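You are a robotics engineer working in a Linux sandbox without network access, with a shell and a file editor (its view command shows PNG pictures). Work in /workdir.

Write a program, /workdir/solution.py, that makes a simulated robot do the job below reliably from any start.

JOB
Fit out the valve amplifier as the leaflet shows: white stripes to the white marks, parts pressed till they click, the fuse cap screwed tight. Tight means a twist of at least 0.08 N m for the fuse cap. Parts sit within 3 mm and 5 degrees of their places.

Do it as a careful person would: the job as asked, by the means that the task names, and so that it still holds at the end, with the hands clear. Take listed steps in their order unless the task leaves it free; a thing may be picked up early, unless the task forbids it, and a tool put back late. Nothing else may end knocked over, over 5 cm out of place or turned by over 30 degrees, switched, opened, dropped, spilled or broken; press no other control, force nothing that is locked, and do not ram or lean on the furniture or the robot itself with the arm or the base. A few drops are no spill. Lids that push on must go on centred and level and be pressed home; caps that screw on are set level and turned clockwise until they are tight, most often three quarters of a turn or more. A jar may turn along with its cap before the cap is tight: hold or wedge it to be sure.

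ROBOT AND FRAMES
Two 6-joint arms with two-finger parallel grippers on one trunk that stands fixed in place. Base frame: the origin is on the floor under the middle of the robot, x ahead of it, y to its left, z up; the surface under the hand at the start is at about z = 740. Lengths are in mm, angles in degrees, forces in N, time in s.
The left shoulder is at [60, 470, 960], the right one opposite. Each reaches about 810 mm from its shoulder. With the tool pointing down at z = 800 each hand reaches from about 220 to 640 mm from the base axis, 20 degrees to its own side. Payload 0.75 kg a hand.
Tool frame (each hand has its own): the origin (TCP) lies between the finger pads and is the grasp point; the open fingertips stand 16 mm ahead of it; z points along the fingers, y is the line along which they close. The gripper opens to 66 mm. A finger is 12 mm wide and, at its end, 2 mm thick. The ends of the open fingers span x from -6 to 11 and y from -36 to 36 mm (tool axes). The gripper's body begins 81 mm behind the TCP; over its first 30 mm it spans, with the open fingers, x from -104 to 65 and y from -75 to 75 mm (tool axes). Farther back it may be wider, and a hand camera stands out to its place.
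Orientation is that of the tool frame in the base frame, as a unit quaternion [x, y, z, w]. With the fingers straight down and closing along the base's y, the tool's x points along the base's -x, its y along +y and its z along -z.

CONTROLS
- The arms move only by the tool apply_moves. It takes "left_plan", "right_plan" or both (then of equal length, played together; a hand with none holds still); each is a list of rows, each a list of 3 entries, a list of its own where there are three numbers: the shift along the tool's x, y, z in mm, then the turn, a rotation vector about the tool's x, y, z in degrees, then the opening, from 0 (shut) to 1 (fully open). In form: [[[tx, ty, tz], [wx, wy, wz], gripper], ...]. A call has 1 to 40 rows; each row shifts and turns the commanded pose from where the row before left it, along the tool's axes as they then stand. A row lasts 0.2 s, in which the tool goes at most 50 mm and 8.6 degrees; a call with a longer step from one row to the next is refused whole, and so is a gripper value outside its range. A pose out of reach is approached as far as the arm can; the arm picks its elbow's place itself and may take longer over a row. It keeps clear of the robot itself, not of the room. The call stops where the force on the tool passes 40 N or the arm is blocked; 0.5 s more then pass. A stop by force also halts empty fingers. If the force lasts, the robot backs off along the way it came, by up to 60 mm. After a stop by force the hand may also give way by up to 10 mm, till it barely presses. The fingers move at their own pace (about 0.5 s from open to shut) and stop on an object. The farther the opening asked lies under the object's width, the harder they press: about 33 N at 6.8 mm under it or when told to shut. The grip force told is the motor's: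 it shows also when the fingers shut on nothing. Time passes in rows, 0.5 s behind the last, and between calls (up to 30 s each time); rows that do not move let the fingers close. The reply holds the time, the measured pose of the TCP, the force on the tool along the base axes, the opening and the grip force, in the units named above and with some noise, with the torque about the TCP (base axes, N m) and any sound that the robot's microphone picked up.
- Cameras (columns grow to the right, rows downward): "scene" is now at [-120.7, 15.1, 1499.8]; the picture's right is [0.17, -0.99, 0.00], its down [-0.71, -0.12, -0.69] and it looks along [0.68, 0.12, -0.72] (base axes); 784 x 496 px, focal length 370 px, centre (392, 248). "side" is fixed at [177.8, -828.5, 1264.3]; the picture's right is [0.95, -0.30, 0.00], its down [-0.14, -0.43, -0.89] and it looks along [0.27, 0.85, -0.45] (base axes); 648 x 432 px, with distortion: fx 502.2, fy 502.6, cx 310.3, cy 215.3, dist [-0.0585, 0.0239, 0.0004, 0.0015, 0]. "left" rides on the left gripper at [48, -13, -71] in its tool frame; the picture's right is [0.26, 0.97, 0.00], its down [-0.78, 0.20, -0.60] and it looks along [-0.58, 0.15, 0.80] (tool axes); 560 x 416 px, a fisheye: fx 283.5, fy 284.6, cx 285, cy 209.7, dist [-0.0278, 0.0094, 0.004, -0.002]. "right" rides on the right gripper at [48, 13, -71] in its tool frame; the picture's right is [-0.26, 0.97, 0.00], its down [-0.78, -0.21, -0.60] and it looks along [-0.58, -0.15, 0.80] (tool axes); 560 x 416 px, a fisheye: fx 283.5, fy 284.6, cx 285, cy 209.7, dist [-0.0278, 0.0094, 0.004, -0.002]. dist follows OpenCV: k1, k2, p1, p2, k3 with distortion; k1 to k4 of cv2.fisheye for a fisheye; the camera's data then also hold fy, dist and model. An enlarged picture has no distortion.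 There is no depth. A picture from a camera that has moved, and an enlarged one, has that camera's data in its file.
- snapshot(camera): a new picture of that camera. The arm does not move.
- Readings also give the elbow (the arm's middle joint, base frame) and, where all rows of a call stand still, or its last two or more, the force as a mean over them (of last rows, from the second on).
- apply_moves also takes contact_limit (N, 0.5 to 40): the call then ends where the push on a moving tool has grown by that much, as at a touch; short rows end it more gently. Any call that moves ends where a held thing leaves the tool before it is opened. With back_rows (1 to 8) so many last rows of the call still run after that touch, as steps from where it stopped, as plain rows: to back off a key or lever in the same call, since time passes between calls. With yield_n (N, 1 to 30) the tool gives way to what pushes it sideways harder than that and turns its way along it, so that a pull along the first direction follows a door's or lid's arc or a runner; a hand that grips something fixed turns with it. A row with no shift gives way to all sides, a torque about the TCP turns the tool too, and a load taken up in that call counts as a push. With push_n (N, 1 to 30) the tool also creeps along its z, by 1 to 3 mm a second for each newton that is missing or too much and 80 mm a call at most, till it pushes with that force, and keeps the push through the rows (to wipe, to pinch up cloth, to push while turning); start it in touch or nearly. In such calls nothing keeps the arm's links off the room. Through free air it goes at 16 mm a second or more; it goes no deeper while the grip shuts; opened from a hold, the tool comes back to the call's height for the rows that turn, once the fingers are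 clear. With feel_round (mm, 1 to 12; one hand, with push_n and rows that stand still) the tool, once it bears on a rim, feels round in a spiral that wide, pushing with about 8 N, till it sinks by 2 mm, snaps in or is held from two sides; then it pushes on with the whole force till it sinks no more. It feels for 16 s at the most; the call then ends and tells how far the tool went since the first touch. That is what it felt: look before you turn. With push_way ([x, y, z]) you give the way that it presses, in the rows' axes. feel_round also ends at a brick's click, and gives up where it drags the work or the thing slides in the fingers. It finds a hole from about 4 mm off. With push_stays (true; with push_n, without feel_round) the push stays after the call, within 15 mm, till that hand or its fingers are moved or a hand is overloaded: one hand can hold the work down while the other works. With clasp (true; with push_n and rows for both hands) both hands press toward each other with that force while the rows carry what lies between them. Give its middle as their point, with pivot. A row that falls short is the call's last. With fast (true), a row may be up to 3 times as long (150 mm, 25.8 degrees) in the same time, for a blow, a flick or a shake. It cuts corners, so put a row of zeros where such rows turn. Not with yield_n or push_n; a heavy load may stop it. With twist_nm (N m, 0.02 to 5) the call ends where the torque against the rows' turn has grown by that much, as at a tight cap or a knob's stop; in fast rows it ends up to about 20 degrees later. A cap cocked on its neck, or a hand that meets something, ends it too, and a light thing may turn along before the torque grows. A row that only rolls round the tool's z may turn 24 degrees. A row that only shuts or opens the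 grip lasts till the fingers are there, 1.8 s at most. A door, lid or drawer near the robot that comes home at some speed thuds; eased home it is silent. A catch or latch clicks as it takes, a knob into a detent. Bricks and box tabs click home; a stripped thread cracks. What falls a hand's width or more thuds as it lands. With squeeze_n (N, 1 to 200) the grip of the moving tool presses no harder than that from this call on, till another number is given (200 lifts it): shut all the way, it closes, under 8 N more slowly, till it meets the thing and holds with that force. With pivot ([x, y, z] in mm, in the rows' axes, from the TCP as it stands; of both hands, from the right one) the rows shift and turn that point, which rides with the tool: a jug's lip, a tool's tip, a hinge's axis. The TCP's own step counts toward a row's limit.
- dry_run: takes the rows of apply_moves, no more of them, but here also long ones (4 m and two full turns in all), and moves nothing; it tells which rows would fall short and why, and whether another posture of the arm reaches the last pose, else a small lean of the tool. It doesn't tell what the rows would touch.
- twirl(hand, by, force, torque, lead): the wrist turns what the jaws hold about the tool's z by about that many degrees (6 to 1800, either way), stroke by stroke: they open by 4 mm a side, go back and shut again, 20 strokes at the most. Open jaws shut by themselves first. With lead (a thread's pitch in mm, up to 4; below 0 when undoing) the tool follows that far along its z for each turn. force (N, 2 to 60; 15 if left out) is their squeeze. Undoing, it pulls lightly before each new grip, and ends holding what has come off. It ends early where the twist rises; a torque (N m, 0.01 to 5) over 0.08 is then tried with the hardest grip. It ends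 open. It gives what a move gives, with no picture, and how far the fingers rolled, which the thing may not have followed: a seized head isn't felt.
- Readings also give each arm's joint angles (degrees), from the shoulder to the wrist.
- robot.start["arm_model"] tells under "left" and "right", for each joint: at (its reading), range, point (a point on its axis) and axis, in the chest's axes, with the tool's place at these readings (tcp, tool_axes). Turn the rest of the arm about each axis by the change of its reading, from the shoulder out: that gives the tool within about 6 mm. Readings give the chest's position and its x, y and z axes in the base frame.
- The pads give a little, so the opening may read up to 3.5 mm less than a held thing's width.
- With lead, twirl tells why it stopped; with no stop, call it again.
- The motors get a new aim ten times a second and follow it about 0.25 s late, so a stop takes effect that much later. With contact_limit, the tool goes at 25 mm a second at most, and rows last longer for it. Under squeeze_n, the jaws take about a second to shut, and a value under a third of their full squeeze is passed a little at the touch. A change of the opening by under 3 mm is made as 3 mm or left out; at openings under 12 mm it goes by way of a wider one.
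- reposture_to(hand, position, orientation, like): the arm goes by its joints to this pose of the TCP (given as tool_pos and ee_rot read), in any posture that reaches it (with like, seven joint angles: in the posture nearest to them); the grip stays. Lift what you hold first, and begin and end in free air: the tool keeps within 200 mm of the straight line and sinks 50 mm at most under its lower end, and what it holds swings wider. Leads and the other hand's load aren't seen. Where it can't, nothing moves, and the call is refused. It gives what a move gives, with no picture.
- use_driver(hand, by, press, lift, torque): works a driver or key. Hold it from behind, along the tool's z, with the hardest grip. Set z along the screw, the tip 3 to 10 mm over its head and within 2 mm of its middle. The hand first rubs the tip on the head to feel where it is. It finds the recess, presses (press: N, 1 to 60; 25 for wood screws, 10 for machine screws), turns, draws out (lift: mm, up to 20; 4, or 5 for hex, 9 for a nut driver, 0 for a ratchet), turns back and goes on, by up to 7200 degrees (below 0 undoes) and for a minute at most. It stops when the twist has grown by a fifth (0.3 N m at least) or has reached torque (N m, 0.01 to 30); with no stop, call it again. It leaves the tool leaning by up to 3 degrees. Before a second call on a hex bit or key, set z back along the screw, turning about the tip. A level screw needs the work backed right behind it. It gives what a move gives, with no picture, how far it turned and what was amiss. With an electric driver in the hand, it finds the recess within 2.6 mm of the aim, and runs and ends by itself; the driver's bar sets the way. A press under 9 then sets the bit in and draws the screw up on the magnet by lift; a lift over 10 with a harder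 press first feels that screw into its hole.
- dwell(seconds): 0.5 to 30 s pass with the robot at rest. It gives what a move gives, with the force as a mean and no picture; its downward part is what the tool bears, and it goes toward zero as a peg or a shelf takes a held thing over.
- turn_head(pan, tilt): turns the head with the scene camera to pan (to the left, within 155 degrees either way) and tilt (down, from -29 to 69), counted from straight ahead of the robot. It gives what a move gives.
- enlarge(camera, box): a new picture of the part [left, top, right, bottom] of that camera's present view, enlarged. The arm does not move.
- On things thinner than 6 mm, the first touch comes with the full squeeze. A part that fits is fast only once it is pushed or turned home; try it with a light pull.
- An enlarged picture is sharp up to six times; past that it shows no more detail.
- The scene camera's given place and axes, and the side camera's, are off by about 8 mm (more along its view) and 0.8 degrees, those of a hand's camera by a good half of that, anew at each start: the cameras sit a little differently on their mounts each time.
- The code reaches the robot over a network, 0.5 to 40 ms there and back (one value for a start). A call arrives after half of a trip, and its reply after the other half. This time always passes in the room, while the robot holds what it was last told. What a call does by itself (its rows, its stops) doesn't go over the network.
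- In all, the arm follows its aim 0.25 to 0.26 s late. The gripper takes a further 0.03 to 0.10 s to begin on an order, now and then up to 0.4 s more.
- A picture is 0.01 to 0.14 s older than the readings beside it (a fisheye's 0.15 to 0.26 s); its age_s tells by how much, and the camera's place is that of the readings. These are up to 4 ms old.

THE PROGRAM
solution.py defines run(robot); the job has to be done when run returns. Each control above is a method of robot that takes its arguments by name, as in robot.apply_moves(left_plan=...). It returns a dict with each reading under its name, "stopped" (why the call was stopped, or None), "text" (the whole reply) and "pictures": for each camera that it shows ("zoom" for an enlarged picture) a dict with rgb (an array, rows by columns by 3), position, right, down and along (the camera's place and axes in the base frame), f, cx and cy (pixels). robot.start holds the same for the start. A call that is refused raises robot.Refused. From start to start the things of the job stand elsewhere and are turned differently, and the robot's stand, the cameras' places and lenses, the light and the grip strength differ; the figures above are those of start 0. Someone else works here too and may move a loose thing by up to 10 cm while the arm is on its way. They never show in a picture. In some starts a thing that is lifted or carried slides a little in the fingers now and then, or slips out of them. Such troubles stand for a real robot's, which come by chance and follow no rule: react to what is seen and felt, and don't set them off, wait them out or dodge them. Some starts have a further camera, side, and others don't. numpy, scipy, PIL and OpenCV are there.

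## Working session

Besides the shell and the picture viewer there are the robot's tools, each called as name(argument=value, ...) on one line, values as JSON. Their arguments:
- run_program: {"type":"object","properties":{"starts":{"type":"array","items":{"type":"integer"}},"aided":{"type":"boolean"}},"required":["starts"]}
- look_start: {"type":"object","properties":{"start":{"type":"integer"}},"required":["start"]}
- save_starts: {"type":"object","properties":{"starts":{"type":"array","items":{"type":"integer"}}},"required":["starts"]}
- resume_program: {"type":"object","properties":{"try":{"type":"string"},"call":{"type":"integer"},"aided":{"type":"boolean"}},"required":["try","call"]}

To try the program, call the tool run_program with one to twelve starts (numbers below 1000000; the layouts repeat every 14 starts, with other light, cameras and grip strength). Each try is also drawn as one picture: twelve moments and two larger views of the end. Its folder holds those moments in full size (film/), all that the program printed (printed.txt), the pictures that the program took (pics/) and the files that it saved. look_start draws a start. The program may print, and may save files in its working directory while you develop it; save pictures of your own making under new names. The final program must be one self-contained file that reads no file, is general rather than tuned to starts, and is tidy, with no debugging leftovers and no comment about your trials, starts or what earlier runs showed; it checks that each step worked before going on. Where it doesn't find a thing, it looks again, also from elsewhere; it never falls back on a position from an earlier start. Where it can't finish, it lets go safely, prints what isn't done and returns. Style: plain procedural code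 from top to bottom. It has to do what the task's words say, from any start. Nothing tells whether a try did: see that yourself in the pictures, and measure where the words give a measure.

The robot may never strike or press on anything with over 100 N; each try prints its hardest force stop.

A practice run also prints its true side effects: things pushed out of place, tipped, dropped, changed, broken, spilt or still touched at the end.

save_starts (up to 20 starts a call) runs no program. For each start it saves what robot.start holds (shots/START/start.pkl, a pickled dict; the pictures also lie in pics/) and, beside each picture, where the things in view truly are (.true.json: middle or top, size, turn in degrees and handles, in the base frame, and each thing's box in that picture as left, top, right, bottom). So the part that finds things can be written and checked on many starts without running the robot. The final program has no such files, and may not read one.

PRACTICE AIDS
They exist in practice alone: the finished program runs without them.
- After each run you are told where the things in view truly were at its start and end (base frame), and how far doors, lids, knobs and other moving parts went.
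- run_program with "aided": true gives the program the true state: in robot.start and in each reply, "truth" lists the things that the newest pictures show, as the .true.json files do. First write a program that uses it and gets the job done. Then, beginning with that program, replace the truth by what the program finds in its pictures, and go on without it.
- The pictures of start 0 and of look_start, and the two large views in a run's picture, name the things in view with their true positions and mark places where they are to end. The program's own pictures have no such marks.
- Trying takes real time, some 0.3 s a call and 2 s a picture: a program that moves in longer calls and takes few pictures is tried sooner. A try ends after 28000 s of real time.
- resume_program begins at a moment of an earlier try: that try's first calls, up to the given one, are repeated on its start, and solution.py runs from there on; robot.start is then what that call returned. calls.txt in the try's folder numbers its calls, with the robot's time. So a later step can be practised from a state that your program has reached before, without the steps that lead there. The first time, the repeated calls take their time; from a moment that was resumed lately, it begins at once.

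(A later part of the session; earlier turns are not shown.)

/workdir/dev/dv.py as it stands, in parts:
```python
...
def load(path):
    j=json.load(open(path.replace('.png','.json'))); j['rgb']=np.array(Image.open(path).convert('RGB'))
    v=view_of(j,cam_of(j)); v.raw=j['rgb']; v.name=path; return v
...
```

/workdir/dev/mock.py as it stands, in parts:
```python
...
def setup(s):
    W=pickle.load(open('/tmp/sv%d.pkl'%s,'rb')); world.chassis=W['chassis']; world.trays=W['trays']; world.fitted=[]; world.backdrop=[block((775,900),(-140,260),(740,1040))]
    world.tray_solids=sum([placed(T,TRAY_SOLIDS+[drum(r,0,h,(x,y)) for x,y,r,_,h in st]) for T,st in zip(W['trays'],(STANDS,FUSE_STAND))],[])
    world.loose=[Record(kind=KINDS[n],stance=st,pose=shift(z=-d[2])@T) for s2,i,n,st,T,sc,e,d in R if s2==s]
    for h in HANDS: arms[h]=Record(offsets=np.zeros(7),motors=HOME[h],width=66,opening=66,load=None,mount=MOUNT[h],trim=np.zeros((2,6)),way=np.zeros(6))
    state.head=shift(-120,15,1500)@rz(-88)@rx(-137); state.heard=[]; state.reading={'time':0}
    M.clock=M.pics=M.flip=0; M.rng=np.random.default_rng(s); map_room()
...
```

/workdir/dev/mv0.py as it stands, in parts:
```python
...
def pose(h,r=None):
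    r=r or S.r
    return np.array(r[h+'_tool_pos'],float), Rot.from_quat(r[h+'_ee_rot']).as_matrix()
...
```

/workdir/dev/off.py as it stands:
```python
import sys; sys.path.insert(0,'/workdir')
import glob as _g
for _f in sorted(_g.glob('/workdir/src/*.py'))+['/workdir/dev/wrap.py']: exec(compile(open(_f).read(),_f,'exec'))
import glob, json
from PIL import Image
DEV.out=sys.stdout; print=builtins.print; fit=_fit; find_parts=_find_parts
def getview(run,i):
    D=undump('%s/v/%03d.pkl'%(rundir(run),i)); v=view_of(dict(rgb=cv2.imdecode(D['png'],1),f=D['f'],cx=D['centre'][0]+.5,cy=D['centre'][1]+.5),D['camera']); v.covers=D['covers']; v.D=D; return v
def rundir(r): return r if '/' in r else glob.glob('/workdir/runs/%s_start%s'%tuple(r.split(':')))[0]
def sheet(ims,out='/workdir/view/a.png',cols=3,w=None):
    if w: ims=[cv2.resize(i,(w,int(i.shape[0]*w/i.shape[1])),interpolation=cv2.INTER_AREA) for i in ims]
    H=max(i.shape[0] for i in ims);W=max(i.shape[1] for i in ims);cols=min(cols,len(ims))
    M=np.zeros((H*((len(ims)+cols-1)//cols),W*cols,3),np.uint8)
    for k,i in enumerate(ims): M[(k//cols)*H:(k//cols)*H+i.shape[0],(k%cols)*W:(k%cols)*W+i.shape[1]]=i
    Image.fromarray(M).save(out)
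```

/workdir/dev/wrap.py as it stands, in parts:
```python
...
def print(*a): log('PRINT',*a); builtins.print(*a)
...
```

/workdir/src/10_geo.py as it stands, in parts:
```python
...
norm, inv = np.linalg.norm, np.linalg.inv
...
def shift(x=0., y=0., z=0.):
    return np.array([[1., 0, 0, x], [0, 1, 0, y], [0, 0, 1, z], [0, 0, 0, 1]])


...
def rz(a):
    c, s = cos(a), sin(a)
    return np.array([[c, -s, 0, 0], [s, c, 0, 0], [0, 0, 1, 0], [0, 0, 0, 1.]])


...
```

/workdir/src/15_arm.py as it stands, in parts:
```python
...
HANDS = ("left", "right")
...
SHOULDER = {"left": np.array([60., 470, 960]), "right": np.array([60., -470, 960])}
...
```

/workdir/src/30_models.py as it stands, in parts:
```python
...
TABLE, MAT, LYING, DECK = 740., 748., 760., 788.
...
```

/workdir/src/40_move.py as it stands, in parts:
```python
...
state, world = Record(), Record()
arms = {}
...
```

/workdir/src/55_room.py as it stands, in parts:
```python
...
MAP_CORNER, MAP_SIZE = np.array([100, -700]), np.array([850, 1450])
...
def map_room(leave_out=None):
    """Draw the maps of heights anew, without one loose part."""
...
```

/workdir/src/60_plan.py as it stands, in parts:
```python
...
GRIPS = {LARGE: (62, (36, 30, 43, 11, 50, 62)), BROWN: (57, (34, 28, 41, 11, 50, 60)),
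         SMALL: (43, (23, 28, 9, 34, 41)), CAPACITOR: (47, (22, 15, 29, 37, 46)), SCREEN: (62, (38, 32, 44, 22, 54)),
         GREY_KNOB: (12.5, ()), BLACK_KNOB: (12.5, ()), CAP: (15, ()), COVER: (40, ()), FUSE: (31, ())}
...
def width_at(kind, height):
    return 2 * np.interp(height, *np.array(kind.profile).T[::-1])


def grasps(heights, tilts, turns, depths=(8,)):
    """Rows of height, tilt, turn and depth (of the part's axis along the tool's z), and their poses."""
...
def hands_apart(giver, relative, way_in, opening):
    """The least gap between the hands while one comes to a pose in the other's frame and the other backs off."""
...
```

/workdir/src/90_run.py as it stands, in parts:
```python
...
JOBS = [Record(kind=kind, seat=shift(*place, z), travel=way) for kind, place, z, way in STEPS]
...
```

```bash
cd /workdir; cut -c1-200 runs/018_start13/out.txt | sed 's/TRUE  fuse cap//' | paste - - | cut -c1-230
```

```text
 246.6 #139   fit v38 right measure_load score 0.73 sup 25 moved [-0.3 -0.  -2.9  1.   1.6 -0. ]	 246.6 #139   fit v38 right line_up score 0.80 sup 164 moved [ 0.3 -1.4  0.9 -0.2 -0.1  0. ]
 246.6 #139 line_up ['right'] ('z18 t-2 turn60', 'q', array([ 63.8,  33.1,  82. ,  -0. ,  65. , -87.4])) cpu 0.4	 254.8 #146 bear_down ['right', 10, 0] (array([-0.1,  0. , 11.9, -0. , -0.1, -0.2]), 'F', array([ 0.6,  3.8, 11.8]), 
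 254.8 #147  foot [-0.9 -0.  12.5] yaw 133.00 tilt 0	 255.6 #148 grip ['right', 40] 40.30 cpu 0.0
 255.6 #149 TRUE released fuse cap foot [-0.9 -0.  13.5] yaw 133.00 tilt 0	 260.2 #152 [  63.6   35.5   82.7    0.    61.8 -149.8]
 262.0 #153 grip ['right', 0] 24.90 cpu 0.0	 262.0 #153 gripped 8 ([0.01, 0.03, -0.03], 6.8, 24.9)
 262.0 #154  foot [-0.9 -0.  13.5] yaw 133.00 tilt 0	 264.3 #155  q6 want -89.8 is -89.8 ([0.32, -0.08, -0.02], 6.6, 24.8)
 264.3 #156  foot [-0.9 -0.  12.5] yaw 74.00 tilt 0	 266.7 #157  q6 want -29.8 is -29.6 ([-0.06, 0.09, 0.06], 6.1, 24.8)
 266.7 #158  foot [-0.9 -0.  12.5] yaw 15.00 tilt 0	 269.1 #159  q6 want 30.2 is 30.1 ([-0.03, 0.1, 0.0], 6.0, 24.8)
 269.1 #160  foot [-0.9 -0.  12.5] yaw -44.00 tilt 0	 271.4 #161  q6 want 90.2 is 89.9 ([0.16, -0.14, 0.06], 6.9, 24.8)
 271.4 #162  foot [-0.9 -0.  11.5] yaw -103.00 tilt 0	 273.8 #163  q6 want 150.2 is 149.7 ([0.03, -0.06, 0.09], 6.2, 24.8)
 273.8 #164  foot [-0.9 -0.  11.5] yaw -162.00 tilt 0	 274.8 #165 grip ['right', 36] 35.80 cpu 0.0
 274.8 #166 TRUE released fuse cap foot [-0.9 -0.  11.5] yaw -162.00 tilt 0	 286.0 #169 grip ['right', 0] 24.80 cpu 0.0
 286.0 #169 gripped 8 ([-0.08, 0.01, 0.0], 8.6, 24.8)	 286.0 #170  foot [-0.9 -0.  11.5] yaw -161.00 tilt 0
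 288.5 #171  q6 want -89.9 is -90.2 ([0.23, -0.06, 0.03], 8.9, 24.8)	 288.5 #172  foot [-0.9 -0.  11.5] yaw 140.00 tilt 0
 290.9 #173  q6 want -29.9 is -30.1 ([-0.31, 0.18, 0.04], 9.1, 24.8)	 290.9 #174  foot [-0.9 -0.  10.5] yaw 76.00 tilt 0
 293.2 #175  q6 want 30.1 is 29.8 ([-0.34, 0.15, 0.01], 8.6, 24.8)	 293.2 #176  foot [-0.9 -0.  10.5] yaw 17.00 tilt 0
 295.6 #177  q6 want 90.1 is 90.2 ([0.25, 0.01, 0.0], 9.2, 24.8)	 295.6 #178  foot [-0.9 -0.  10.5] yaw -43.00 tilt 0
 298.0 #179  q6 want 150.1 is 149.5 ([-0.18, 0.1, 0.08], 9.2, 24.8)	 298.0 #180  foot [-0.9 -0.   9.5] yaw -102.00 tilt 0
 299.1 #181 grip ['right', 36] 35.80 cpu 0.0	 299.1 #182 TRUE released fuse cap foot [-0.9 -0.   9.5] yaw -102.00 tilt 0
 310.2 #185 grip ['right', 0] 24.80 cpu 0.0	 310.2 #185 gripped 8 ([0.01, 0.08, -0.03], 9.7, 24.8)
 310.2 #186  foot [-0.9 -0.   9.5] yaw -102.00 tilt 0	 312.6 #187  q6 want -90.2 is -90.6 ([0.16, -0.1, 0.05], 9.8, 24.8)
 312.6 #188  foot [-0.9 -0.   9.5] yaw -161.00 tilt 0	 314.9 #189  q6 want -30.2 is -30.2 ([0.24, 0.05, 0.02], 9.0, 24.9)
 314.9 #190  foot [-0.9 -0.   9.5] yaw 136.00 tilt 0	 317.3 #191  q6 want 29.8 is 29.8 ([0.09, 0.13, -0.01], 9.7, 24.8)
 317.3 #192  foot [-0.9 -0.   8.5] yaw 77.00 tilt 0	 319.7 #193  q6 want 89.8 is 89.5 ([-0.22, 0.27, -0.01], 9.5, 24.8)
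 319.7 #194  foot [-0.9 -0.   8.5] yaw 18.00 tilt 0	 322.1 #195  q6 want 149.8 is 149.5 ([0.02, 0.08, 0.02], 9.6, 24.8)
 322.1 #196  foot [-0.9 -0.   8.5] yaw -42.00 tilt 0	 322.8 #197 grip ['right', 36] 35.80 cpu 0.0
 322.8 #198 TRUE released fuse cap foot [-0.9 -0.   8.5] yaw -42.00 tilt 0	 333.9 #201 grip ['right', 0] 24.80 cpu 0.0
 333.9 #201 gripped 8 ([-0.07, -0.1, 0.03], 9.5, 24.8)	 333.9 #202  foot [-0.9 -0.   8.5] yaw -42.00 tilt 0
 336.2 #203  q6 want -90.6 is -91.0 ([0.06, -0.11, 0.13], 10.2, 24.8)	 336.2 #204  foot [-0.9 -0.   7.5] yaw -100.00 tilt 0
 337.2 #205 grip ['right', 36] 35.80 cpu 0.0	 337.2 #206 TRUE released fuse cap foot [-0.9 -0.   7.5] yaw -100.00 tilt 0
 341.2 #208 grip ['right', 0] 24.60 cpu 0.0	 341.2 #208 gripped 14 ([-0.18, 0.13, 0.09], 11.6, 24.6)
 341.2 #209  foot [-0.9 -0.   7.5] yaw -99.00 tilt 0	 343.6 #210  q6 want -90.0 is -90.1 ([0.17, 0.03, 0.02], 11.9, 24.6)
 343.6 #211  foot [-0.9 -0.   7.5] yaw -159.00 tilt 0	 345.9 #212  q6 want -30.0 is -30.9 ([-0.2, 0.22, 0.13], 11.8, 24.6)
 345.9 #213  foot [-0.9 -0.   7.5] yaw 141.00 tilt 0	 346.9 #214 grip ['right', 36] 35.60 cpu 0.0
 346.9 #215 TRUE released fuse cap foot [-0.9 -0.   7.5] yaw 142.00 tilt 0	 352.4 #217 grip ['right', 0] 24.50 cpu 0.0
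 352.4 #217 gripped 25 ([0.25, 0.0, -0.01], 22.4, 24.5)	 352.4 #218  foot [-0.9 -0.   7.5] yaw 141.00 tilt 0
 354.8 #219  q6 want -90.0 is -91.1 ([-0.19, 0.08, 0.22], 22.5, 24.5)	 354.8 #220  foot [-0.9 -0.   7.5] yaw 132.00 tilt 0
 355.8 #221 grip ['right', 36] 35.50 cpu 0.0	 355.8 #222 TRUE released fuse cap foot [-0.9 -0.   6.5] yaw 132.00 tilt 0
 359.2 #224 grip ['right', 0] 24.50 cpu 0.0	 359.2 #224 gripped 200 ([0.15, -0.1, -0.05], 33.2, 24.5)
 359.2 #225  foot [-0.9 -0.   7.5] yaw 133.00 tilt 0	 361.6 #226  q6 want -90.0 is -92.2 ([0.34, -0.13, 0.33], 33.1, 24.0)
 361.6 #227  foot [-0.9 -0.   7.5] yaw 132.00 tilt 0	 362.4 #228 grip ['right', 36] 36.00 cpu 0.0
 362.4 #229 TRUE released fuse cap foot [-0.9 -0.   6.5] yaw 132.00 tilt 0	 365.2 #230 END cpu 2.00
```

```bash
cd /workdir; export OMP_NUM_THREADS=1 OPENBLAS_NUM_THREADS=1; grep -h "heard" runs/016*/out.txt | cut -c1-120; time python dev/mock.py 2>&1 | cut -c1-220; cat src/50_find.py
```

```text
 377.9 #184   TEXT apply_moves None heard: snap
 436.5 #219   TEXT apply_moves None heard: snap
0: at [342.   57.1  90. ]
   small val l[z28 t-90 1] >None TROUBLE the small valve can't be passed on as it is held ['take', 'hand_over'] 13s
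   robot 690s pics 54 cpu 22s
1: r[z12 t-0 5] at [342.   25.4 -90. ]
   small val l[z44 t-60 22] >None TROUBLE the small valve can't be passed on as it is held ['take', 'hand_over'] 16s
   brown-bas TROUBLE there is no grasp on the brown-based valve ['take', 'pick_up', 'pick_up'] 0s
   robot 612s pics 49 cpu 23s
2: at [ 396.4   25.5 -179.8]
   robot 752s pics 58 cpu 25s
3: at [344.9  38.5 -90. ]
   small val l[z29 t-80 8] >[z43 t-0 3] TROUBLE there is no free way for the arm ['take', 'hand_over', 'park', 'travel'] 29s
   brown-bas l[z33 t-70 5] >None TROUBLE the brown-based valve can't be passed on as it is held ['take', 'hand_over'] 9s
   large val l[z36 t90 1] >[z62 t-0 1] TROUBLE there is no free way for the arm ['take', 'hand_over', 'park', 'travel'] 29s
   robot 586s pics 49 cpu 24s
4: at [394.   26.2 180. ]
   capacitor TROUBLE the capacitor is not to be seen ['take', 'loose'] 0s
   robot 684s pics 54 cpu 26s
5: at [ 415.    25.2 -167.6]
   small val l[z41 t90 6] >None TROUBLE the small valve can't be passed on as it is held ['take', 'hand_over'] 9s
   small val l[z30 t-70 20] >None TROUBLE the small valve can't be passed on as it is held ['take', 'hand_over'] 10s
   robot 648s pics 52 cpu 22s
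6: r[z12 t-0 5] at [342.  55. -90.]
   fuse cap TROUBLE the fuse cap is not to be seen ['take', 'loose'] 0s
   small val l[z28 t-90 1] >None TROUBLE the small valve can't be passed on as it is held ['take', 'hand_over'] 9s
   robot 635s pics 52 cpu 18s
7: r[z12 t-0 4] at [394.   27.2 180. ]
   transform TROUBLE there is no grasp on the transformer cover ['take', 'pick_up', 'pick_up'] 0s
   robot 717s pics 57 cpu 24s
8: r[z12 t-0 4] at [343.4  24.5 -90. ]
   robot 704s pics 57 cpu 19s
9: at [400.8  27.4 179.6]
   robot 730s pics 58 cpu 24s
10: at [394.   40.2  -0. ]
   fuse TROUBLE the fuse is not to be seen ['take', 'loose'] 0s
   large val l[z35 t130 2] >[z62 t-18 2] TROUBLE there is no free way for the arm ['take', 'hand_over', 'park', 'travel'] 29s
   robot 615s pics 52 cpu 20s
11: r[z12 t-0 4] at [344.5  44.3 -90. ]
   fuse TROUBLE the fuse is not to be seen ['take', 'loose'] 0s
   small val l[z41 t90 6] >None TROUBLE the small valve can't be passed on as it is held ['take', 'hand_over'] 9s
   brown-bas l[z34 t90 0] >[z57 t-18 3] TROUBLE there is no free way for the arm ['take', 'hand_over', 'travel'] 16s
   robot 586s pics 49 cpu 20s
12: at [342.   53.6 -90. ]
   large val l[z35 t60 5] >None TROUBLE the large valve can't be passed on as it is held ['take', 'hand_over'] 14s
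   robot 639s pics 53 cpu 18s
13: at [398.2  26.9 179.7]
   small val l[z24 t-50 7] >None TROUBLE the small valve can't be passed on as it is held ['take', 'hand_over'] 12s
   small val TROUBLE there is no grasp on the small valve ['take', 'pick_up', 'pick_up'] 0s
   robot 641s pics 50 cpu 20s


# ---------------------------------------------------------------------------------------------
# Finding the parts
# ---------------------------------------------------------------------------------------------
def plan_view(views, low, high, scale=4 / 3):
    """Pictures taken from one place, joined and redrawn as a camera there sees the table that looks
    straight down; low and high are the corners (x, y) and scale the pixels to a millimetre."""
    eye = views[0].camera[:3, 3]
    size = np.round((np.array(high) - low) * scale).astype(int)
    picture = {"f": scale * (eye[2] - LYING), "cx": (eye[0] - low[0]) * scale, "cy": (high[1] - eye[1]) * scale}
    grid = np.stack(np.meshgrid(low[0] + (np.arange(size[0]) + 0.5) / scale,
                                high[1] - (np.arange(size[1]) + 0.5) / scale, [LYING]), -1)[:, :, 0]
    total, weights = np.zeros(grid.shape, np.float32), np.zeros(grid.shape[:2], np.float32)
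    for view in views:
        pixels = project(view, grid)
        weight = np.clip(np.minimum(pixels, view.size - pixels).min(-1) / 20, 1e-4, 1)
        total += sample(view.raw, pixels) * weight[..., None]
        weights += weight
    plan = view_of({**picture, "rgb": total / weights[..., None]}, frame(eye) @ rx(180))
    plan.free = (weights > 0.05).astype(np.float32)
    cover_up(plan, views[0].covers)
    return plan


def cover_up(plan, solids):
    """Leave the solids' places in a plan view, with their edges, out of the search."""
    for solid in solids:
        if (solid.points[:, 2] < plan.camera[2, 3] - 20).all():
            corners = cv2.convexHull(np.round(project(plan, solid.points)).astype(np.int32))
            cv2.fillConvexPoly(plan.free, corners, 0)
            cv2.polylines(plan.free, [corners], True, 0, 4)


def soft(value, zero, one):
    return np.clip((value - zero) / (one - zero), 0, 1)


def disc(radius):
    return cv2.getStructuringElement(cv2.MORPH_ELLIPSE, (2 * radius + 1, 2 * radius + 1))


def colours(view):
    """For each colour that the parts have, how much (0 to 1) each pixel is of it."""
    if "colours" not in view.maps:
        r, g, b = np.log(view.rgb + 8).transpose(2, 0, 1)
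        light = view.rgb.mean(2) / np.percentile(view.rgb[::4, ::4].mean(2), 60)
        green, blue = soft(g - np.maximum(r, b), 0.06, 0.2), soft(b - np.maximum(r, g), 0.25, 0.5)
        plain = soft(np.maximum(np.maximum(r, g), b) - np.minimum(np.minimum(r, g), b), 0.45, 0.28)
        grey = plain * (1 - green)
        smooth = cv2.GaussianBlur(g, (0, 0), 2)
        shaded = soft(np.hypot(*np.gradient(smooth)), 0.002, 0.007)
        view.maps["colours"] = {
            "blue": blue, "yellow": soft(np.minimum(r, g) - b, 0.6, 0.9) * soft(r - g, 0.55, 0.4),
            "rust": soft(r - g, 0.35, 0.6) * soft(g - b, 0, 0.18), "dark": soft(light, 0.68, 0.45) * grey,
            "grey": grey * soft(light, 0.4, 0.6), "glass": plain * soft(light, 1, 0.8) * soft(light, 0.25, 0.4),
            "shaded": cv2.blur(shaded, (5, 5)), "pale": grey * soft(light, 1.2, 1.45), "green": green,
            "mark": cv2.dilate(soft(cv2.morphologyEx(b, cv2.MORPH_TOPHAT, disc(3)), 0.15, 0.35) * plain, disc(9))}
    return view.maps["colours"]


def paint_points(kind, T, eye):
    """For each of the part's colours, points in its middle that should show it."""
    across = unit(np.cross(T[:3, 2], eye - T[:3, 3]))
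    return [(colour, np.array([T[:3, 3] + z * T[:3, 2] + s * half * across
                               for z in np.linspace(z0, z1, 5) for s in (-1, 0, 1)]))
            for colour, z0, z1, half in kind.paint]


def paint_score(plan, kind, T):
    score = 1
    for colour, points in paint_points(kind, T, plan.camera[:3, 3]):
        pixels = project(plan, points)
        seen = inside(plan, pixels) * sample(plan.free, pixels)
        score *= 0.1 + 0.9 * (sample(colours(plan)[colour], pixels) @ seen) / max(seen.sum(), 5)
    return score ** (1 / len(kind.paint))


def resting(kind, stance, x, y, yaw):
    """The pose of a part whose middle is over x, y."""
    if stance == "lying":
        return shift(x, y, MAT + 0.95 * kind.radius) @ rz(yaw) @ ry(90) @ shift(z=-kind.height / 2)
    return shift(x, y, MAT + 1.15 * kind.pins) @ rz(yaw)


def slid_sum(layers, cells, weights, rows, columns, border):
    """The weighted sum of the layers' values at the cells, for every shift in rows and columns."""
    total = np.zeros((len(rows), len(columns)), np.float32)
    for layer, (i, j), weight in zip(layers, np.clip(cells, -border, border) + border, weights):
        total += weight * layer[rows[0] + j:rows[-1] + 1 + j, columns[0] + i:columns[-1] + 1 + i]
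    return total


def rough_places(plan, kind, stance, count, cell=4, border=60):
    """The likeliest poses of a part in a plan view, by sliding its outline and colours over it."""
    eye = plan.camera[:3, 3]
    shrink = lambda image: np.pad(cv2.blur(image, (cell, cell))[cell // 2::cell, cell // 2::cell], border)
    free = shrink(plan.free)
    edges = np.pad(edge_maps(plan, cell), [(0, 0)] + [(border - 1, border - 1)] * 2) * free + 0.1 * (1 - free)
    paints = {colour: shrink(colours(plan)[colour] * plan.free) for colour, *_ in kind.paint}
    height, width = np.array(edges.shape[1:]) - 2 * border
    blocks = lambda n: np.array_split(np.arange(n), int(n * cell / (0.22 * plan.f)) + 1)
    yaws = range(0, 360, 10) if stance == "lying" else range(0, 180, 10) if kind is COVER else [0]
    score = np.zeros((len(yaws), height, width), np.float32)
    whole = Record(**{**vars(plan), "free": None, "size": plan.size + 2000, "centre": plan.centre + 1000})
    level = carry(resting(kind, stance, 0, 0, 0), Z * kind.height / 2)[2]
    for rows, columns in itertools.product(blocks(height), blocks(width)):
        pixel = np.array([columns.mean(), rows.mean()]) * cell + cell // 2
        around = np.s_[rows[0] + border - 15:rows[-1] + border + 15, columns[0] + border - 15:columns[-1] + border + 15]
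        if any((layer[around] > 0.4).sum() < 3 for layer in paints.values()):
            continue
        for k, yaw in enumerate(yaws):
            T = resting(kind, stance, *on_level(plan, pixel, level)[:2], yaw)
            to_cells = lambda pixels: np.round((pixels - pixel) / cell).astype(int)
            traced = trace(whole, kind.outline, T, np.zeros((1, 6)))
            edge = slid_sum([edges[i] for i in edge_layers(traced)], to_cells(traced.pixels - 1000),
                            traced.weight / traced.weight.sum(), rows, columns, border)
            for colour, points in paint_points(kind, T, eye):
                edge = edge * (0.1 + slid_sum([paints[colour]] * 15, to_cells(project(plan, points)), [0.06] * 15,
                                              rows, columns, border)) ** (1 / len(kind.paint))
            score[k, rows[0]:rows[-1] + 1, columns[0]:columns[-1] + 1] = edge
    places = []
    for _ in range(count):
        k, j, i = np.unravel_index(score.argmax(), score.shape)
        if score[k, j, i] > 0.02:
            x, y, _ = on_level(plan, np.array([i, j]) * cell + cell // 2, level)
            places.append(resting(kind, stance, x, y, yaws[k]))
        score[np.arange(k - 3, k + 4) % len(yaws), max(j - 4, 0):j + 5, max(i - 4, 0):i + 5] = -1
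    return places


def middle_of(kind, T):
    return carry(T, Z * kind.height / 2)


def leeway(kind, stance, T, slide, rise, swing=7):
    """How a part at rest may differ from the pose T."""
    middle = middle_of(kind, T)
    if stance == "lying":
        return freedom(frame(middle) @ rz(heading(T[:3, 2])), (slide, slide, rise), (0, 6, swing))
    lean = 5 if kind.pins or kind is FUSE else 0
    return freedom(frame(middle), (slide, slide, rise), (lean, lean, swing * (kind is COVER)))


def floor_under(point):
    return MAT if any((np.abs(carry(inv(T), point)[:2]) < (160, 140)).all() for T in world.trays) else TABLE


def matched(plan, kind, stance, T, tries=0):
    """The part as it fits the plan view near T, with a score of 0 to 1."""
    eye = plan.camera[:3, 3]
    ray = middle_of(kind, T) - eye
    T = shift(*ray * (floor_under(middle_of(kind, T)) - MAT) / ray[2]) @ T
    found = fit([plan], kind.outline, T, leeway(kind, stance, T, 4, 2.5 if stance == "lying" else 1.2), tries)
    whole = kind.outline(carry(inv(found.pose), eye))[:, 9].sum()
    score = min(found.score, found.support / (0.6 * whole)) * paint_score(plan, kind, found.pose)
    return Record(kind=kind, stance=stance, pose=found.pose, score=score)


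def solids_of(part):
    return placed(part.pose, part.kind.solids)


def overlaps(part, others):
    axis = carry(part.pose, np.outer(np.linspace(0.15, 0.85, 6) * part.kind.height, Z))
    return any(depth_outside(solids_of(other)[0], axis).min() < 0.3 * part.kind.radius for other in others)


def candidates(plan, kind, count):
    """Parts of a kind that the plan view may show, the likeliest first."""
    found = []
    for stance in ("lying", "standing") if kind in LONG else ("standing",):
        places = rough_places(plan, kind, stance, count)
        if stance == "standing" and kind.pins:
            places = [T for T in places if norm(world.stands[0][:, :2] - T[:2, 3], axis=1).min() < 25]
        if kind is FUSE:
            places = [resting(kind, stance, *world.stands[1][0, :2], 0)]
        quick = sorted([(matched(plan, kind, stance, T), T) for T in places], key=lambda pair: -pair[0].score)
        found += [part for part, _ in quick]
        found += [matched(plan, kind, stance, T, 4) for part, T in quick[:count // 2] if part.score > 0.1]
    return sorted(found, key=lambda part: -part.score)


def find_trays(plan):
    """The two trays and their ring stands."""
    mat = cv2.morphologyEx((colours(plan)["green"] > 0.5).astype(np.uint8), cv2.MORPH_OPEN, disc(9))
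    points = on_level(plan, np.argwhere(mat)[::7, ::-1], MAT)
    world.trays, world.stands, world.tray_solids = [], [], []
    for side, stands in ((1, STANDS), (-1, FUSE_STAND)):
        own = points[side * (points[:, 1] - world.chassis[1, 3]) > 0, :2]
        if len(own) < 500:
            raise Trouble("a tray is not in view")
        own = own[norm(own - np.median(own, axis=0), axis=1) < 260]
        (x, y), (length, width), turn = cv2.minAreaRect(own.astype(np.float32))
        edges = tray_edges(stands)
        guesses = [shift(x, y, MAT) @ rz(turn + 90 * (length < width) + flip) for flip in (0, 180)]
        found = [fit([plan], lambda eye: edges, T, freedom(T, (6, 6, 0), (0, 0, 2))) for T in guesses]
        T = max(found, key=lambda f: f.support).pose
        world.trays.append(T)
        world.stands.append(carry(T, [(x, y, 0) for x, y, *_ in stands]))
        solids = placed(T, TRAY_SOLIDS + [drum(r, 0, h, (x, y)) for x, y, r, _, h in stands])
        world.tray_solids += solids
        cover_up(plan, solids[1:5] + solids[5:] * (stands is STANDS))


def find_parts(plan, wanted):
    """The loose parts (so many of each kind) in a plan view."""
    parts = []
    for kind in SEARCH_ORDER:
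        own = []
        for part in candidates(plan, kind, 6 + 3 * wanted.count(kind)) if kind in wanted else []:
            if len(own) < wanted.count(kind) and part.score > 0.2 and not overlaps(part, parts + own):
                own.append(part)
        cover_up(plan, [solids_of(part)[0] for part in own])
        parts += own
    return parts
real	2m42.010s
user	4m57.146s
sys	0m4.553s
```

```bash
cd /workdir; export OMP_NUM_THREADS=1 OPENBLAS_NUM_THREADS=1; cat > /tmp/h1.py <<'EOF'
import sys; sys.argv=['x']
exec(open('/workdir/dev/mock.py').read().split("if __name__")[0])
setup(14); world.chassis=shift(342,57,DECK)@rz(90); world.loose=[]; map_room()
for job,hts in ((JOBS[5],(9,16,23,28,34)),(JOBS[7],(11,28,34,41)),(JOBS[10],(11,30,36,43))):
  kind=job.kind; print(kind.name)
  _,finals=grasps([GRIPS[kind][0]],[0,-24,24],range(0,360,15))
  for z in hts:
    for tilt in (50,60,75,90,110,130,-50,-60,-75,-90,-110,-130):
        H=grasps([z],[tilt],[0])[1][0]
        arms['left'].width=width_at(kind,z)-1; L=inv(H)
        r=np.array([hands_apart('left',L@f,L[:3,2],width_at(kind,GRIPS[kind][0])+10) for f in finals]).reshape(3,-1)
        print(z,tilt,' | '.join(''.join('#' if v>4 else '+' if v>1.5 else '-' if v>0 else '.' for v in row) for row in r)) if tilt in (60,90,130,-60,-90,-130) else None
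EOF
python /tmp/h1.py
```

```text
small valve
9 60 #-......++-...........+# | #+++-..............+++++ | ......-+++++#++++.......
9 90 ######################## | ######################## | ########################
9 130 ######################## | ######################## | ########################
9 -60 ........................ | ........---+#+---....... | +...................---+
9 -90 ######################## | -.+####################+ | ########-.#...#.-#######
9 -130 ######################## | ######################## | ########################
16 60 +....................... | +....................... | ............+...........
16 90 ######################## | ###########...########## | ########################
16 130 ######################## | ######################## | ########################
16 -60 ........................ | ........................ | -.......................
16 -90 ######################## | -.+####################+ | ########-.#...#.-#######
16 -130 ######################## | ######################## | ########################
23 60 ........................ | ........................ | ........................
23 90 +-----#+----+----+#----- | +--.-+#+-.......-+#+-.-- | +--.-+++-.-+++-.-+++-.--
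23 130 +++#######+++++#######++ | -++#######+-+-+#######++ | +-+#######+++++#######+-
23 -60 ........................ | ........................ | ........................
23 -90 +-...+#-...-+-...-#+...- | -...--++-..-+-..-++--..- | +--.-+++-.......-+++-.--
23 -130 +++#######+++++#######++ | +-+#######+++++#######+- | +++#######+-+-+#######++
28 60 ........................ | ........................ | ........................
28 90 ......#-.........-#..... | .....-+...........+-.... | ......+-.........-+.....
28 130 ...-++##+-.....-+##++-.. | ...-+###++-...-++###+-.. | ..-++###+--...--+###++-.
28 -60 ........................ | ........................ | ........................
28 -90 .....-+...........+-.... | ......+...........+..... | ......+...........+.....
28 -130 ...-++#++-.....-++#++-.. | ..-++###+-.....-+###++-. | ..--+###++-...-++###+--.
34 60 ........................ | ........................ | ........................
34 90 ......+...........+..... | ......-...........-..... | ........................
34 130 .....-#+.........+#-.... | .....++-.........-++.... | .....-++.........++-....
34 -60 ........................ | ........................ | ........................
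34 -90 ......+...........+..... | ........................ | ........................
34 -130 .....+#-.........-#+.... | .....-++.........++-.... | .....++-.........-++....
brown-based valve
11 60 #+......-+#++.-......-## | ####-..............+#### | ......-#########-.......
11 90 ######################## | ######################## | ########################
11 130 ######################## | ######################## | ########################
11 -60 ........................ | .........#######........ | #-..................+###
11 -90 ######################## | --+####################+ | ###########...##########
11 -130 ######################## | ######################## | ########################
28 60 +....................... | +..................-.... | ............+...........
28 90 ######################## | ###########---########## | ########################
28 130 ######################## | ######################## | ########################
28 -60 ........................ | ........................ | +.......................
28 -90 ######################## | -.+####################+ | ########-.#...#.-#######
28 -130 ######################## | ######################## | ########################
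34 60 ........................ | ........................ | ........................
34 90 #++++###++++#++++###++++ | #++-+###+++...+++###+-++ | +++++###+++###+++###++++
34 130 ######################## | +##########+#+########## | #+#####################+
34 -60 ........................ | ........................ | ........................
34 -90 #+-++###-+++#+++-###++-+ | -.---+##+-++#++-+##+---+ | #++-+##+-.+...+.-+##+-++
34 -130 ######################## | #+#####################+ | ###########+#+##########
41 60 ........................ | ........................ | ........................
41 90 .....+#+.........+#+.... | .....+#+.........+#+.... | .....-#+.........+#-....
41 130 ..-+#####+-...-+#####+-. | ..-+######+...+######+-. | ..+######+-...-+######+.
41 -60 ........................ | ........................ | ........................
41 -90 .....+#+.........+#+.... | .....+#-.........-#+.... | .....-+-.........-+-....
41 -130 ..-+#####+-...-+#####+-. | ..++#####+-...-+#####++. | .-++#####++...++#####++-
large valve
11 60 ##+.....+####++......### | ###+...............+#### | .......+#######+........
11 90 ######################## | ######################## | ########################
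11 130 ######################## | ######################## | ########################
11 -60 ........................ | .........#######........ | #...................+###
11 -90 ######################## | #+###################### | ###########...##########
11 -130 ######################## | ######################## | ########################
30 60 #......................- | #-.....................- | ...........-#-..........
30 90 ######################## | ###########+++########## | ########################
30 130 ######################## | ######################## | ########################
30 -60 ........................ | ............+........... | +.......................
30 -90 ######################## | -.+####################+ | ########-.#...#.-#######
30 -130 ######################## | ######################## | ########################
36 60 +....................... | -....................... | ............-...........
36 90 ###++###++#####++###++## | ###++###+++...+++###++## | ###+####++#####++###++##
36 130 ######################## | ######################## | ########################
36 -60 ........................ | ........................ | ........................
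36 -90 ##+++###+++###+++###+++# | -.+-+###+++###+++###+-++ | ##+++##+-.+...+.-+##+++#
36 -130 ######################## | ######################## | ########################
43 60 ........................ | ........................ | ........................
43 90 -....###-...-...-###.... | +...-+#+.........+#+-... | -...-+#+-...+...-+#+-...
43 130 ++#########+++#########+ | -+#########+-+#########+ | -+#########+-+#########+
43 -60 ........................ | ........................ | ........................
43 -90 -....###....-....###.... | -....+#+....+....+#+.... | +....+#+.........+#+....
43 -130 ++#########+++#########+ | ++#########+-+#########+ | -+#########+++#########+
```

```bash
cd /workdir; python3 - <<'EOF'
import json,glob,numpy as np
for s in range(14):
    th={}
    for f in sorted(glob.glob('shots/%d/pics/*true.json'%s)):
        for t in json.load(open(f))['things']: th[(t['name'],tuple(t['centre']))]=t
    print(s,' '.join('%s%s(%d,%d%s)'%(''.join(w[0] for w in t['name'].split()),'^' if t['tilt']<45 and any(k in t['name'] for k in('valve','capac')) else '',*t['centre'][:2],(',y%d'%t['yaw']) if any(k in t['name'] for k in('valve','cover','chassis')) else '') for t in th.values() if not any(k in t['name'] for k in ('plug','cloth','leaf','tray'))))
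EOF
```

```text
0 ac(620,65,y91) f(555,-180) tc(598,-350,y171) lv(577,293,y38) lv(684,298,y-158) bv(708,477,y171) sv(571,358,y-146) sv(594,449,y-35) vs(468,372,y-107) vs(319,301,y-102) c(523,-269) c(571,-231) gk(311,-138) bk(318,-238) gk(436,-377) fc(654,-225)
1 ac(602,58,y-95) f(558,-207) tc(554,-362,y-91) lv(628,436,y-137) lv(532,294,y-9) bv(787,455,y177) sv(759,403,y-116) sv(557,374,y-11) vs(446,413,y100) vs(331,275,y68) c(602,-184) c(676,-284) gk(426,-109) bk(508,-283) gk(471,-338) fc(645,-382)
2 ac(524,44,y-168) f(555,-180) tc(609,-327,y-83) lv(568,254,y-27) lv(647,421,y-114) bv(713,403,y122) sv(685,319,y158) sv(543,397,y-172) vs(367,306,y-165) vs(456,365,y-80) c(680,-209) c(633,-242) gk(422,-145) bk(496,-254) gk(281,-265) fc(520,-337)
3 ac(557,57,y-91) f(557,-194) tc(562,-348,y-88) lv(555,368,y-55) lv(615,282,y19) bv^(645,452,y150) sv(695,221,y-133) sv(537,223,y-85) vs(429,379,y-146) vs(441,441,y52) c(687,-227) c(650,-168) gk(491,-164) bk(303,-303) gk(465,-388) fc(624,-339)
4 ac(576,23,y175) f(555,-180) tc(553,-358,y-111) lv(528,251,y-61) lv(709,436,y-4) bv(579,148,y-113) sv(602,383,y31) sv(584,459,y29) vs(453,452,y2) vs^(467,320,y-89) c(656,-195) c(700,-320) gk(428,-182) bk(469,-292) gk(314,-237) fc(627,-335)
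5 ac(535,50,y-153) f(555,-180) tc(555,-335,y-90) lv(589,402,y37) lv(700,305,y-163) bv(646,433,y-98) sv(543,295,y-110) sv(770,436,y142) vs(336,280,y42) vs(454,387,y-65) c(605,-231) c(665,-381) gk(377,-173) bk(480,-291) gk(483,-358) fc(612,-166)
6 ac(550,60,y-90) f(567,-171) tc(572,-292,y-137) lv(528,446,y42) lv(685,267,y-179) bv(675,366,y143) sv(557,252,y-140) sv(624,416,y175) vs(452,365,y39) vs(353,465,y80) c(691,-312) c(677,-208) gk(334,-69) bk(376,-345) gk(457,-345) fc(616,-165)
7 ac(547,84,y178) f(531,-198) tc(641,-214,y-150) lv(520,263,y140) lv(613,470,y141) bv(713,437,y-83) sv(668,331,y-144) sv(568,341,y83) vs(485,374,y-17) vs(319,233,y-95) c(687,-307) c(642,-367) gk(392,-83) bk(469,-307) gk(462,-411) fc(550,-356)
8 ac(554,2,y-92) f(571,-241) tc(635,-258,y0) lv(685,419,y-173) lv(704,244,y89) bv(583,318,y-138) sv(523,264,y150) sv(532,308,y120) vs(354,454,y78) vs(327,277,y-107) c(699,-253) c(530,-413) gk(338,-143) bk(463,-303) gk(356,-362) fc(538,-308)
9 ac(549,43,y170) f(556,-175) tc(530,-337,y-34) lv(708,431,y63) lv(574,292,y95) bv(556,357,y75) sv(530,437,y-121) sv(599,392,y-173) vs(290,249,y94) vs(297,428,y105) c(660,-164) c(708,-350) gk(463,-144) bk(470,-248) gk(357,-284) fc(576,-215)
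10 ac(528,93,y-2) f(560,-168) tc(599,-306,y87) lv(549,415,y-104) lv(745,379,y-67) bv(585,255,y-129) sv(545,369,y-54) sv(719,322,y-82) vs(339,278,y-63) vs(354,383,y114) c(614,-179) c(672,-343) gk(507,-192) bk(450,-304) gk(345,-365) fc(641,-240)
11 ac(553,47,y-88) f(570,-187) tc(542,-353,y-151) lv(585,456,y121) lv(702,277,y33) bv(599,328,y152) sv(553,341,y94) sv(751,375,y47) vs(366,334,y93) vs(307,222,y162) c(659,-264) c(674,-356) gk(363,-106) bk(465,-261) gk(327,-264) fc(583,-153)
12 ac(545,50,y-89) f(570,-175) tc(574,-361,y-87) lv(522,281,y-152) lv(707,365,y81) bv(602,345,y-166) sv(566,336,y-133) sv(643,223,y-88) vs(450,496,y-104) vs(448,445,y48) c(623,-190) c(703,-195) gk(311,-122) bk(452,-289) gk(460,-371) fc(625,-299)
13 ac(541,63,y169) f(567,-198) tc(559,-380,y-87) lv(535,383,y-5) lv(579,512,y64) bv(588,392,y-145) sv(686,171,y-89) sv(731,294,y-178) vs(460,408,y-40) vs(349,424,y-51) c(611,-176) c(598,-251) gk(367,-223) bk(459,-329) gk(348,-330) fc(544,-266)
```

```bash
cd /workdir; python3 - <<'EOF'
import json,glob,numpy as np
def L(s):
    th={}
    for f in sorted(glob.glob('shots/%d/pics/*true.json'%s)):
        for t in json.load(open(f))['things']: th[(t['name'],tuple(t['centre']))]=t
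    return list(th.values())
for s in range(14):
    A,B=L(s),L(s+14)
    print(s,[(t['name'],round(d),t['centre']) for t in B for d in [min([np.linalg.norm(np.subtract(t['centre'],u['centre'])) for u in A if u['name']==t['name']] or [999])] if d>3 and 'plug' not in t['name']])
EOF
```

```text
0 []
1 []
2 []
3 []
4 []
5 []
6 []
7 []
8 []
9 []
10 []
11 []
12 []
13 []
```

```bash
cd /workdir; export OMP_NUM_THREADS=1 OPENBLAS_NUM_THREADS=1; grep -h "TROUBLE\|pick_up" runs/016_start7/out.txt | cut -c1-200 | head; cat > /tmp/h2.py <<'EOF'
import sys; sys.argv=['x']
exec(open('/workdir/dev/mock.py').read().split("if __name__")[0])
ims=[]
for s in (1,3,5,7,11,13):
    setup(14+s); H=world.heights[0]
    im=np.clip((H-738)*5,0,255).astype(np.uint8); im=cv2.applyColorMap(im,cv2.COLORMAP_TURBO)[...,::-1].copy()
    for p in world.loose:
        c=np.round(p.pose[:2,3]-MAP_CORNER).astype(int); cv2.circle(im,(int(c[1]),int(c[0])),3,(255,255,255),-1)
    for h in HANDS:
        c=(SHOULDER[h][:2]-MAP_CORNER).astype(int)
        for r in (595,670,747): cv2.circle(im,(int(c[1]),int(c[0])),r,(255,255,255),1)
    im=im[::-1,::-1]; im=im[120:520,(170 if s!=7 else 830):][:,:430].copy(); cv2.putText(im,str(s),(4,20),0,.7,(255,255,255),2); ims.append(im)
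sheet(ims,cols=3)
EOF
python /tmp/h2.py
```

```text
  95.5 #46 TROUBLE the grey knob is not where it was in ['run', 'run', 'clear_the_way', 'pick_up', 'look_closely']
    option = pick_up([part], lambda hand, part: ferries(hand, part, keep_off=[way]))
  File "solution.py", line 1763, in pick_up
```

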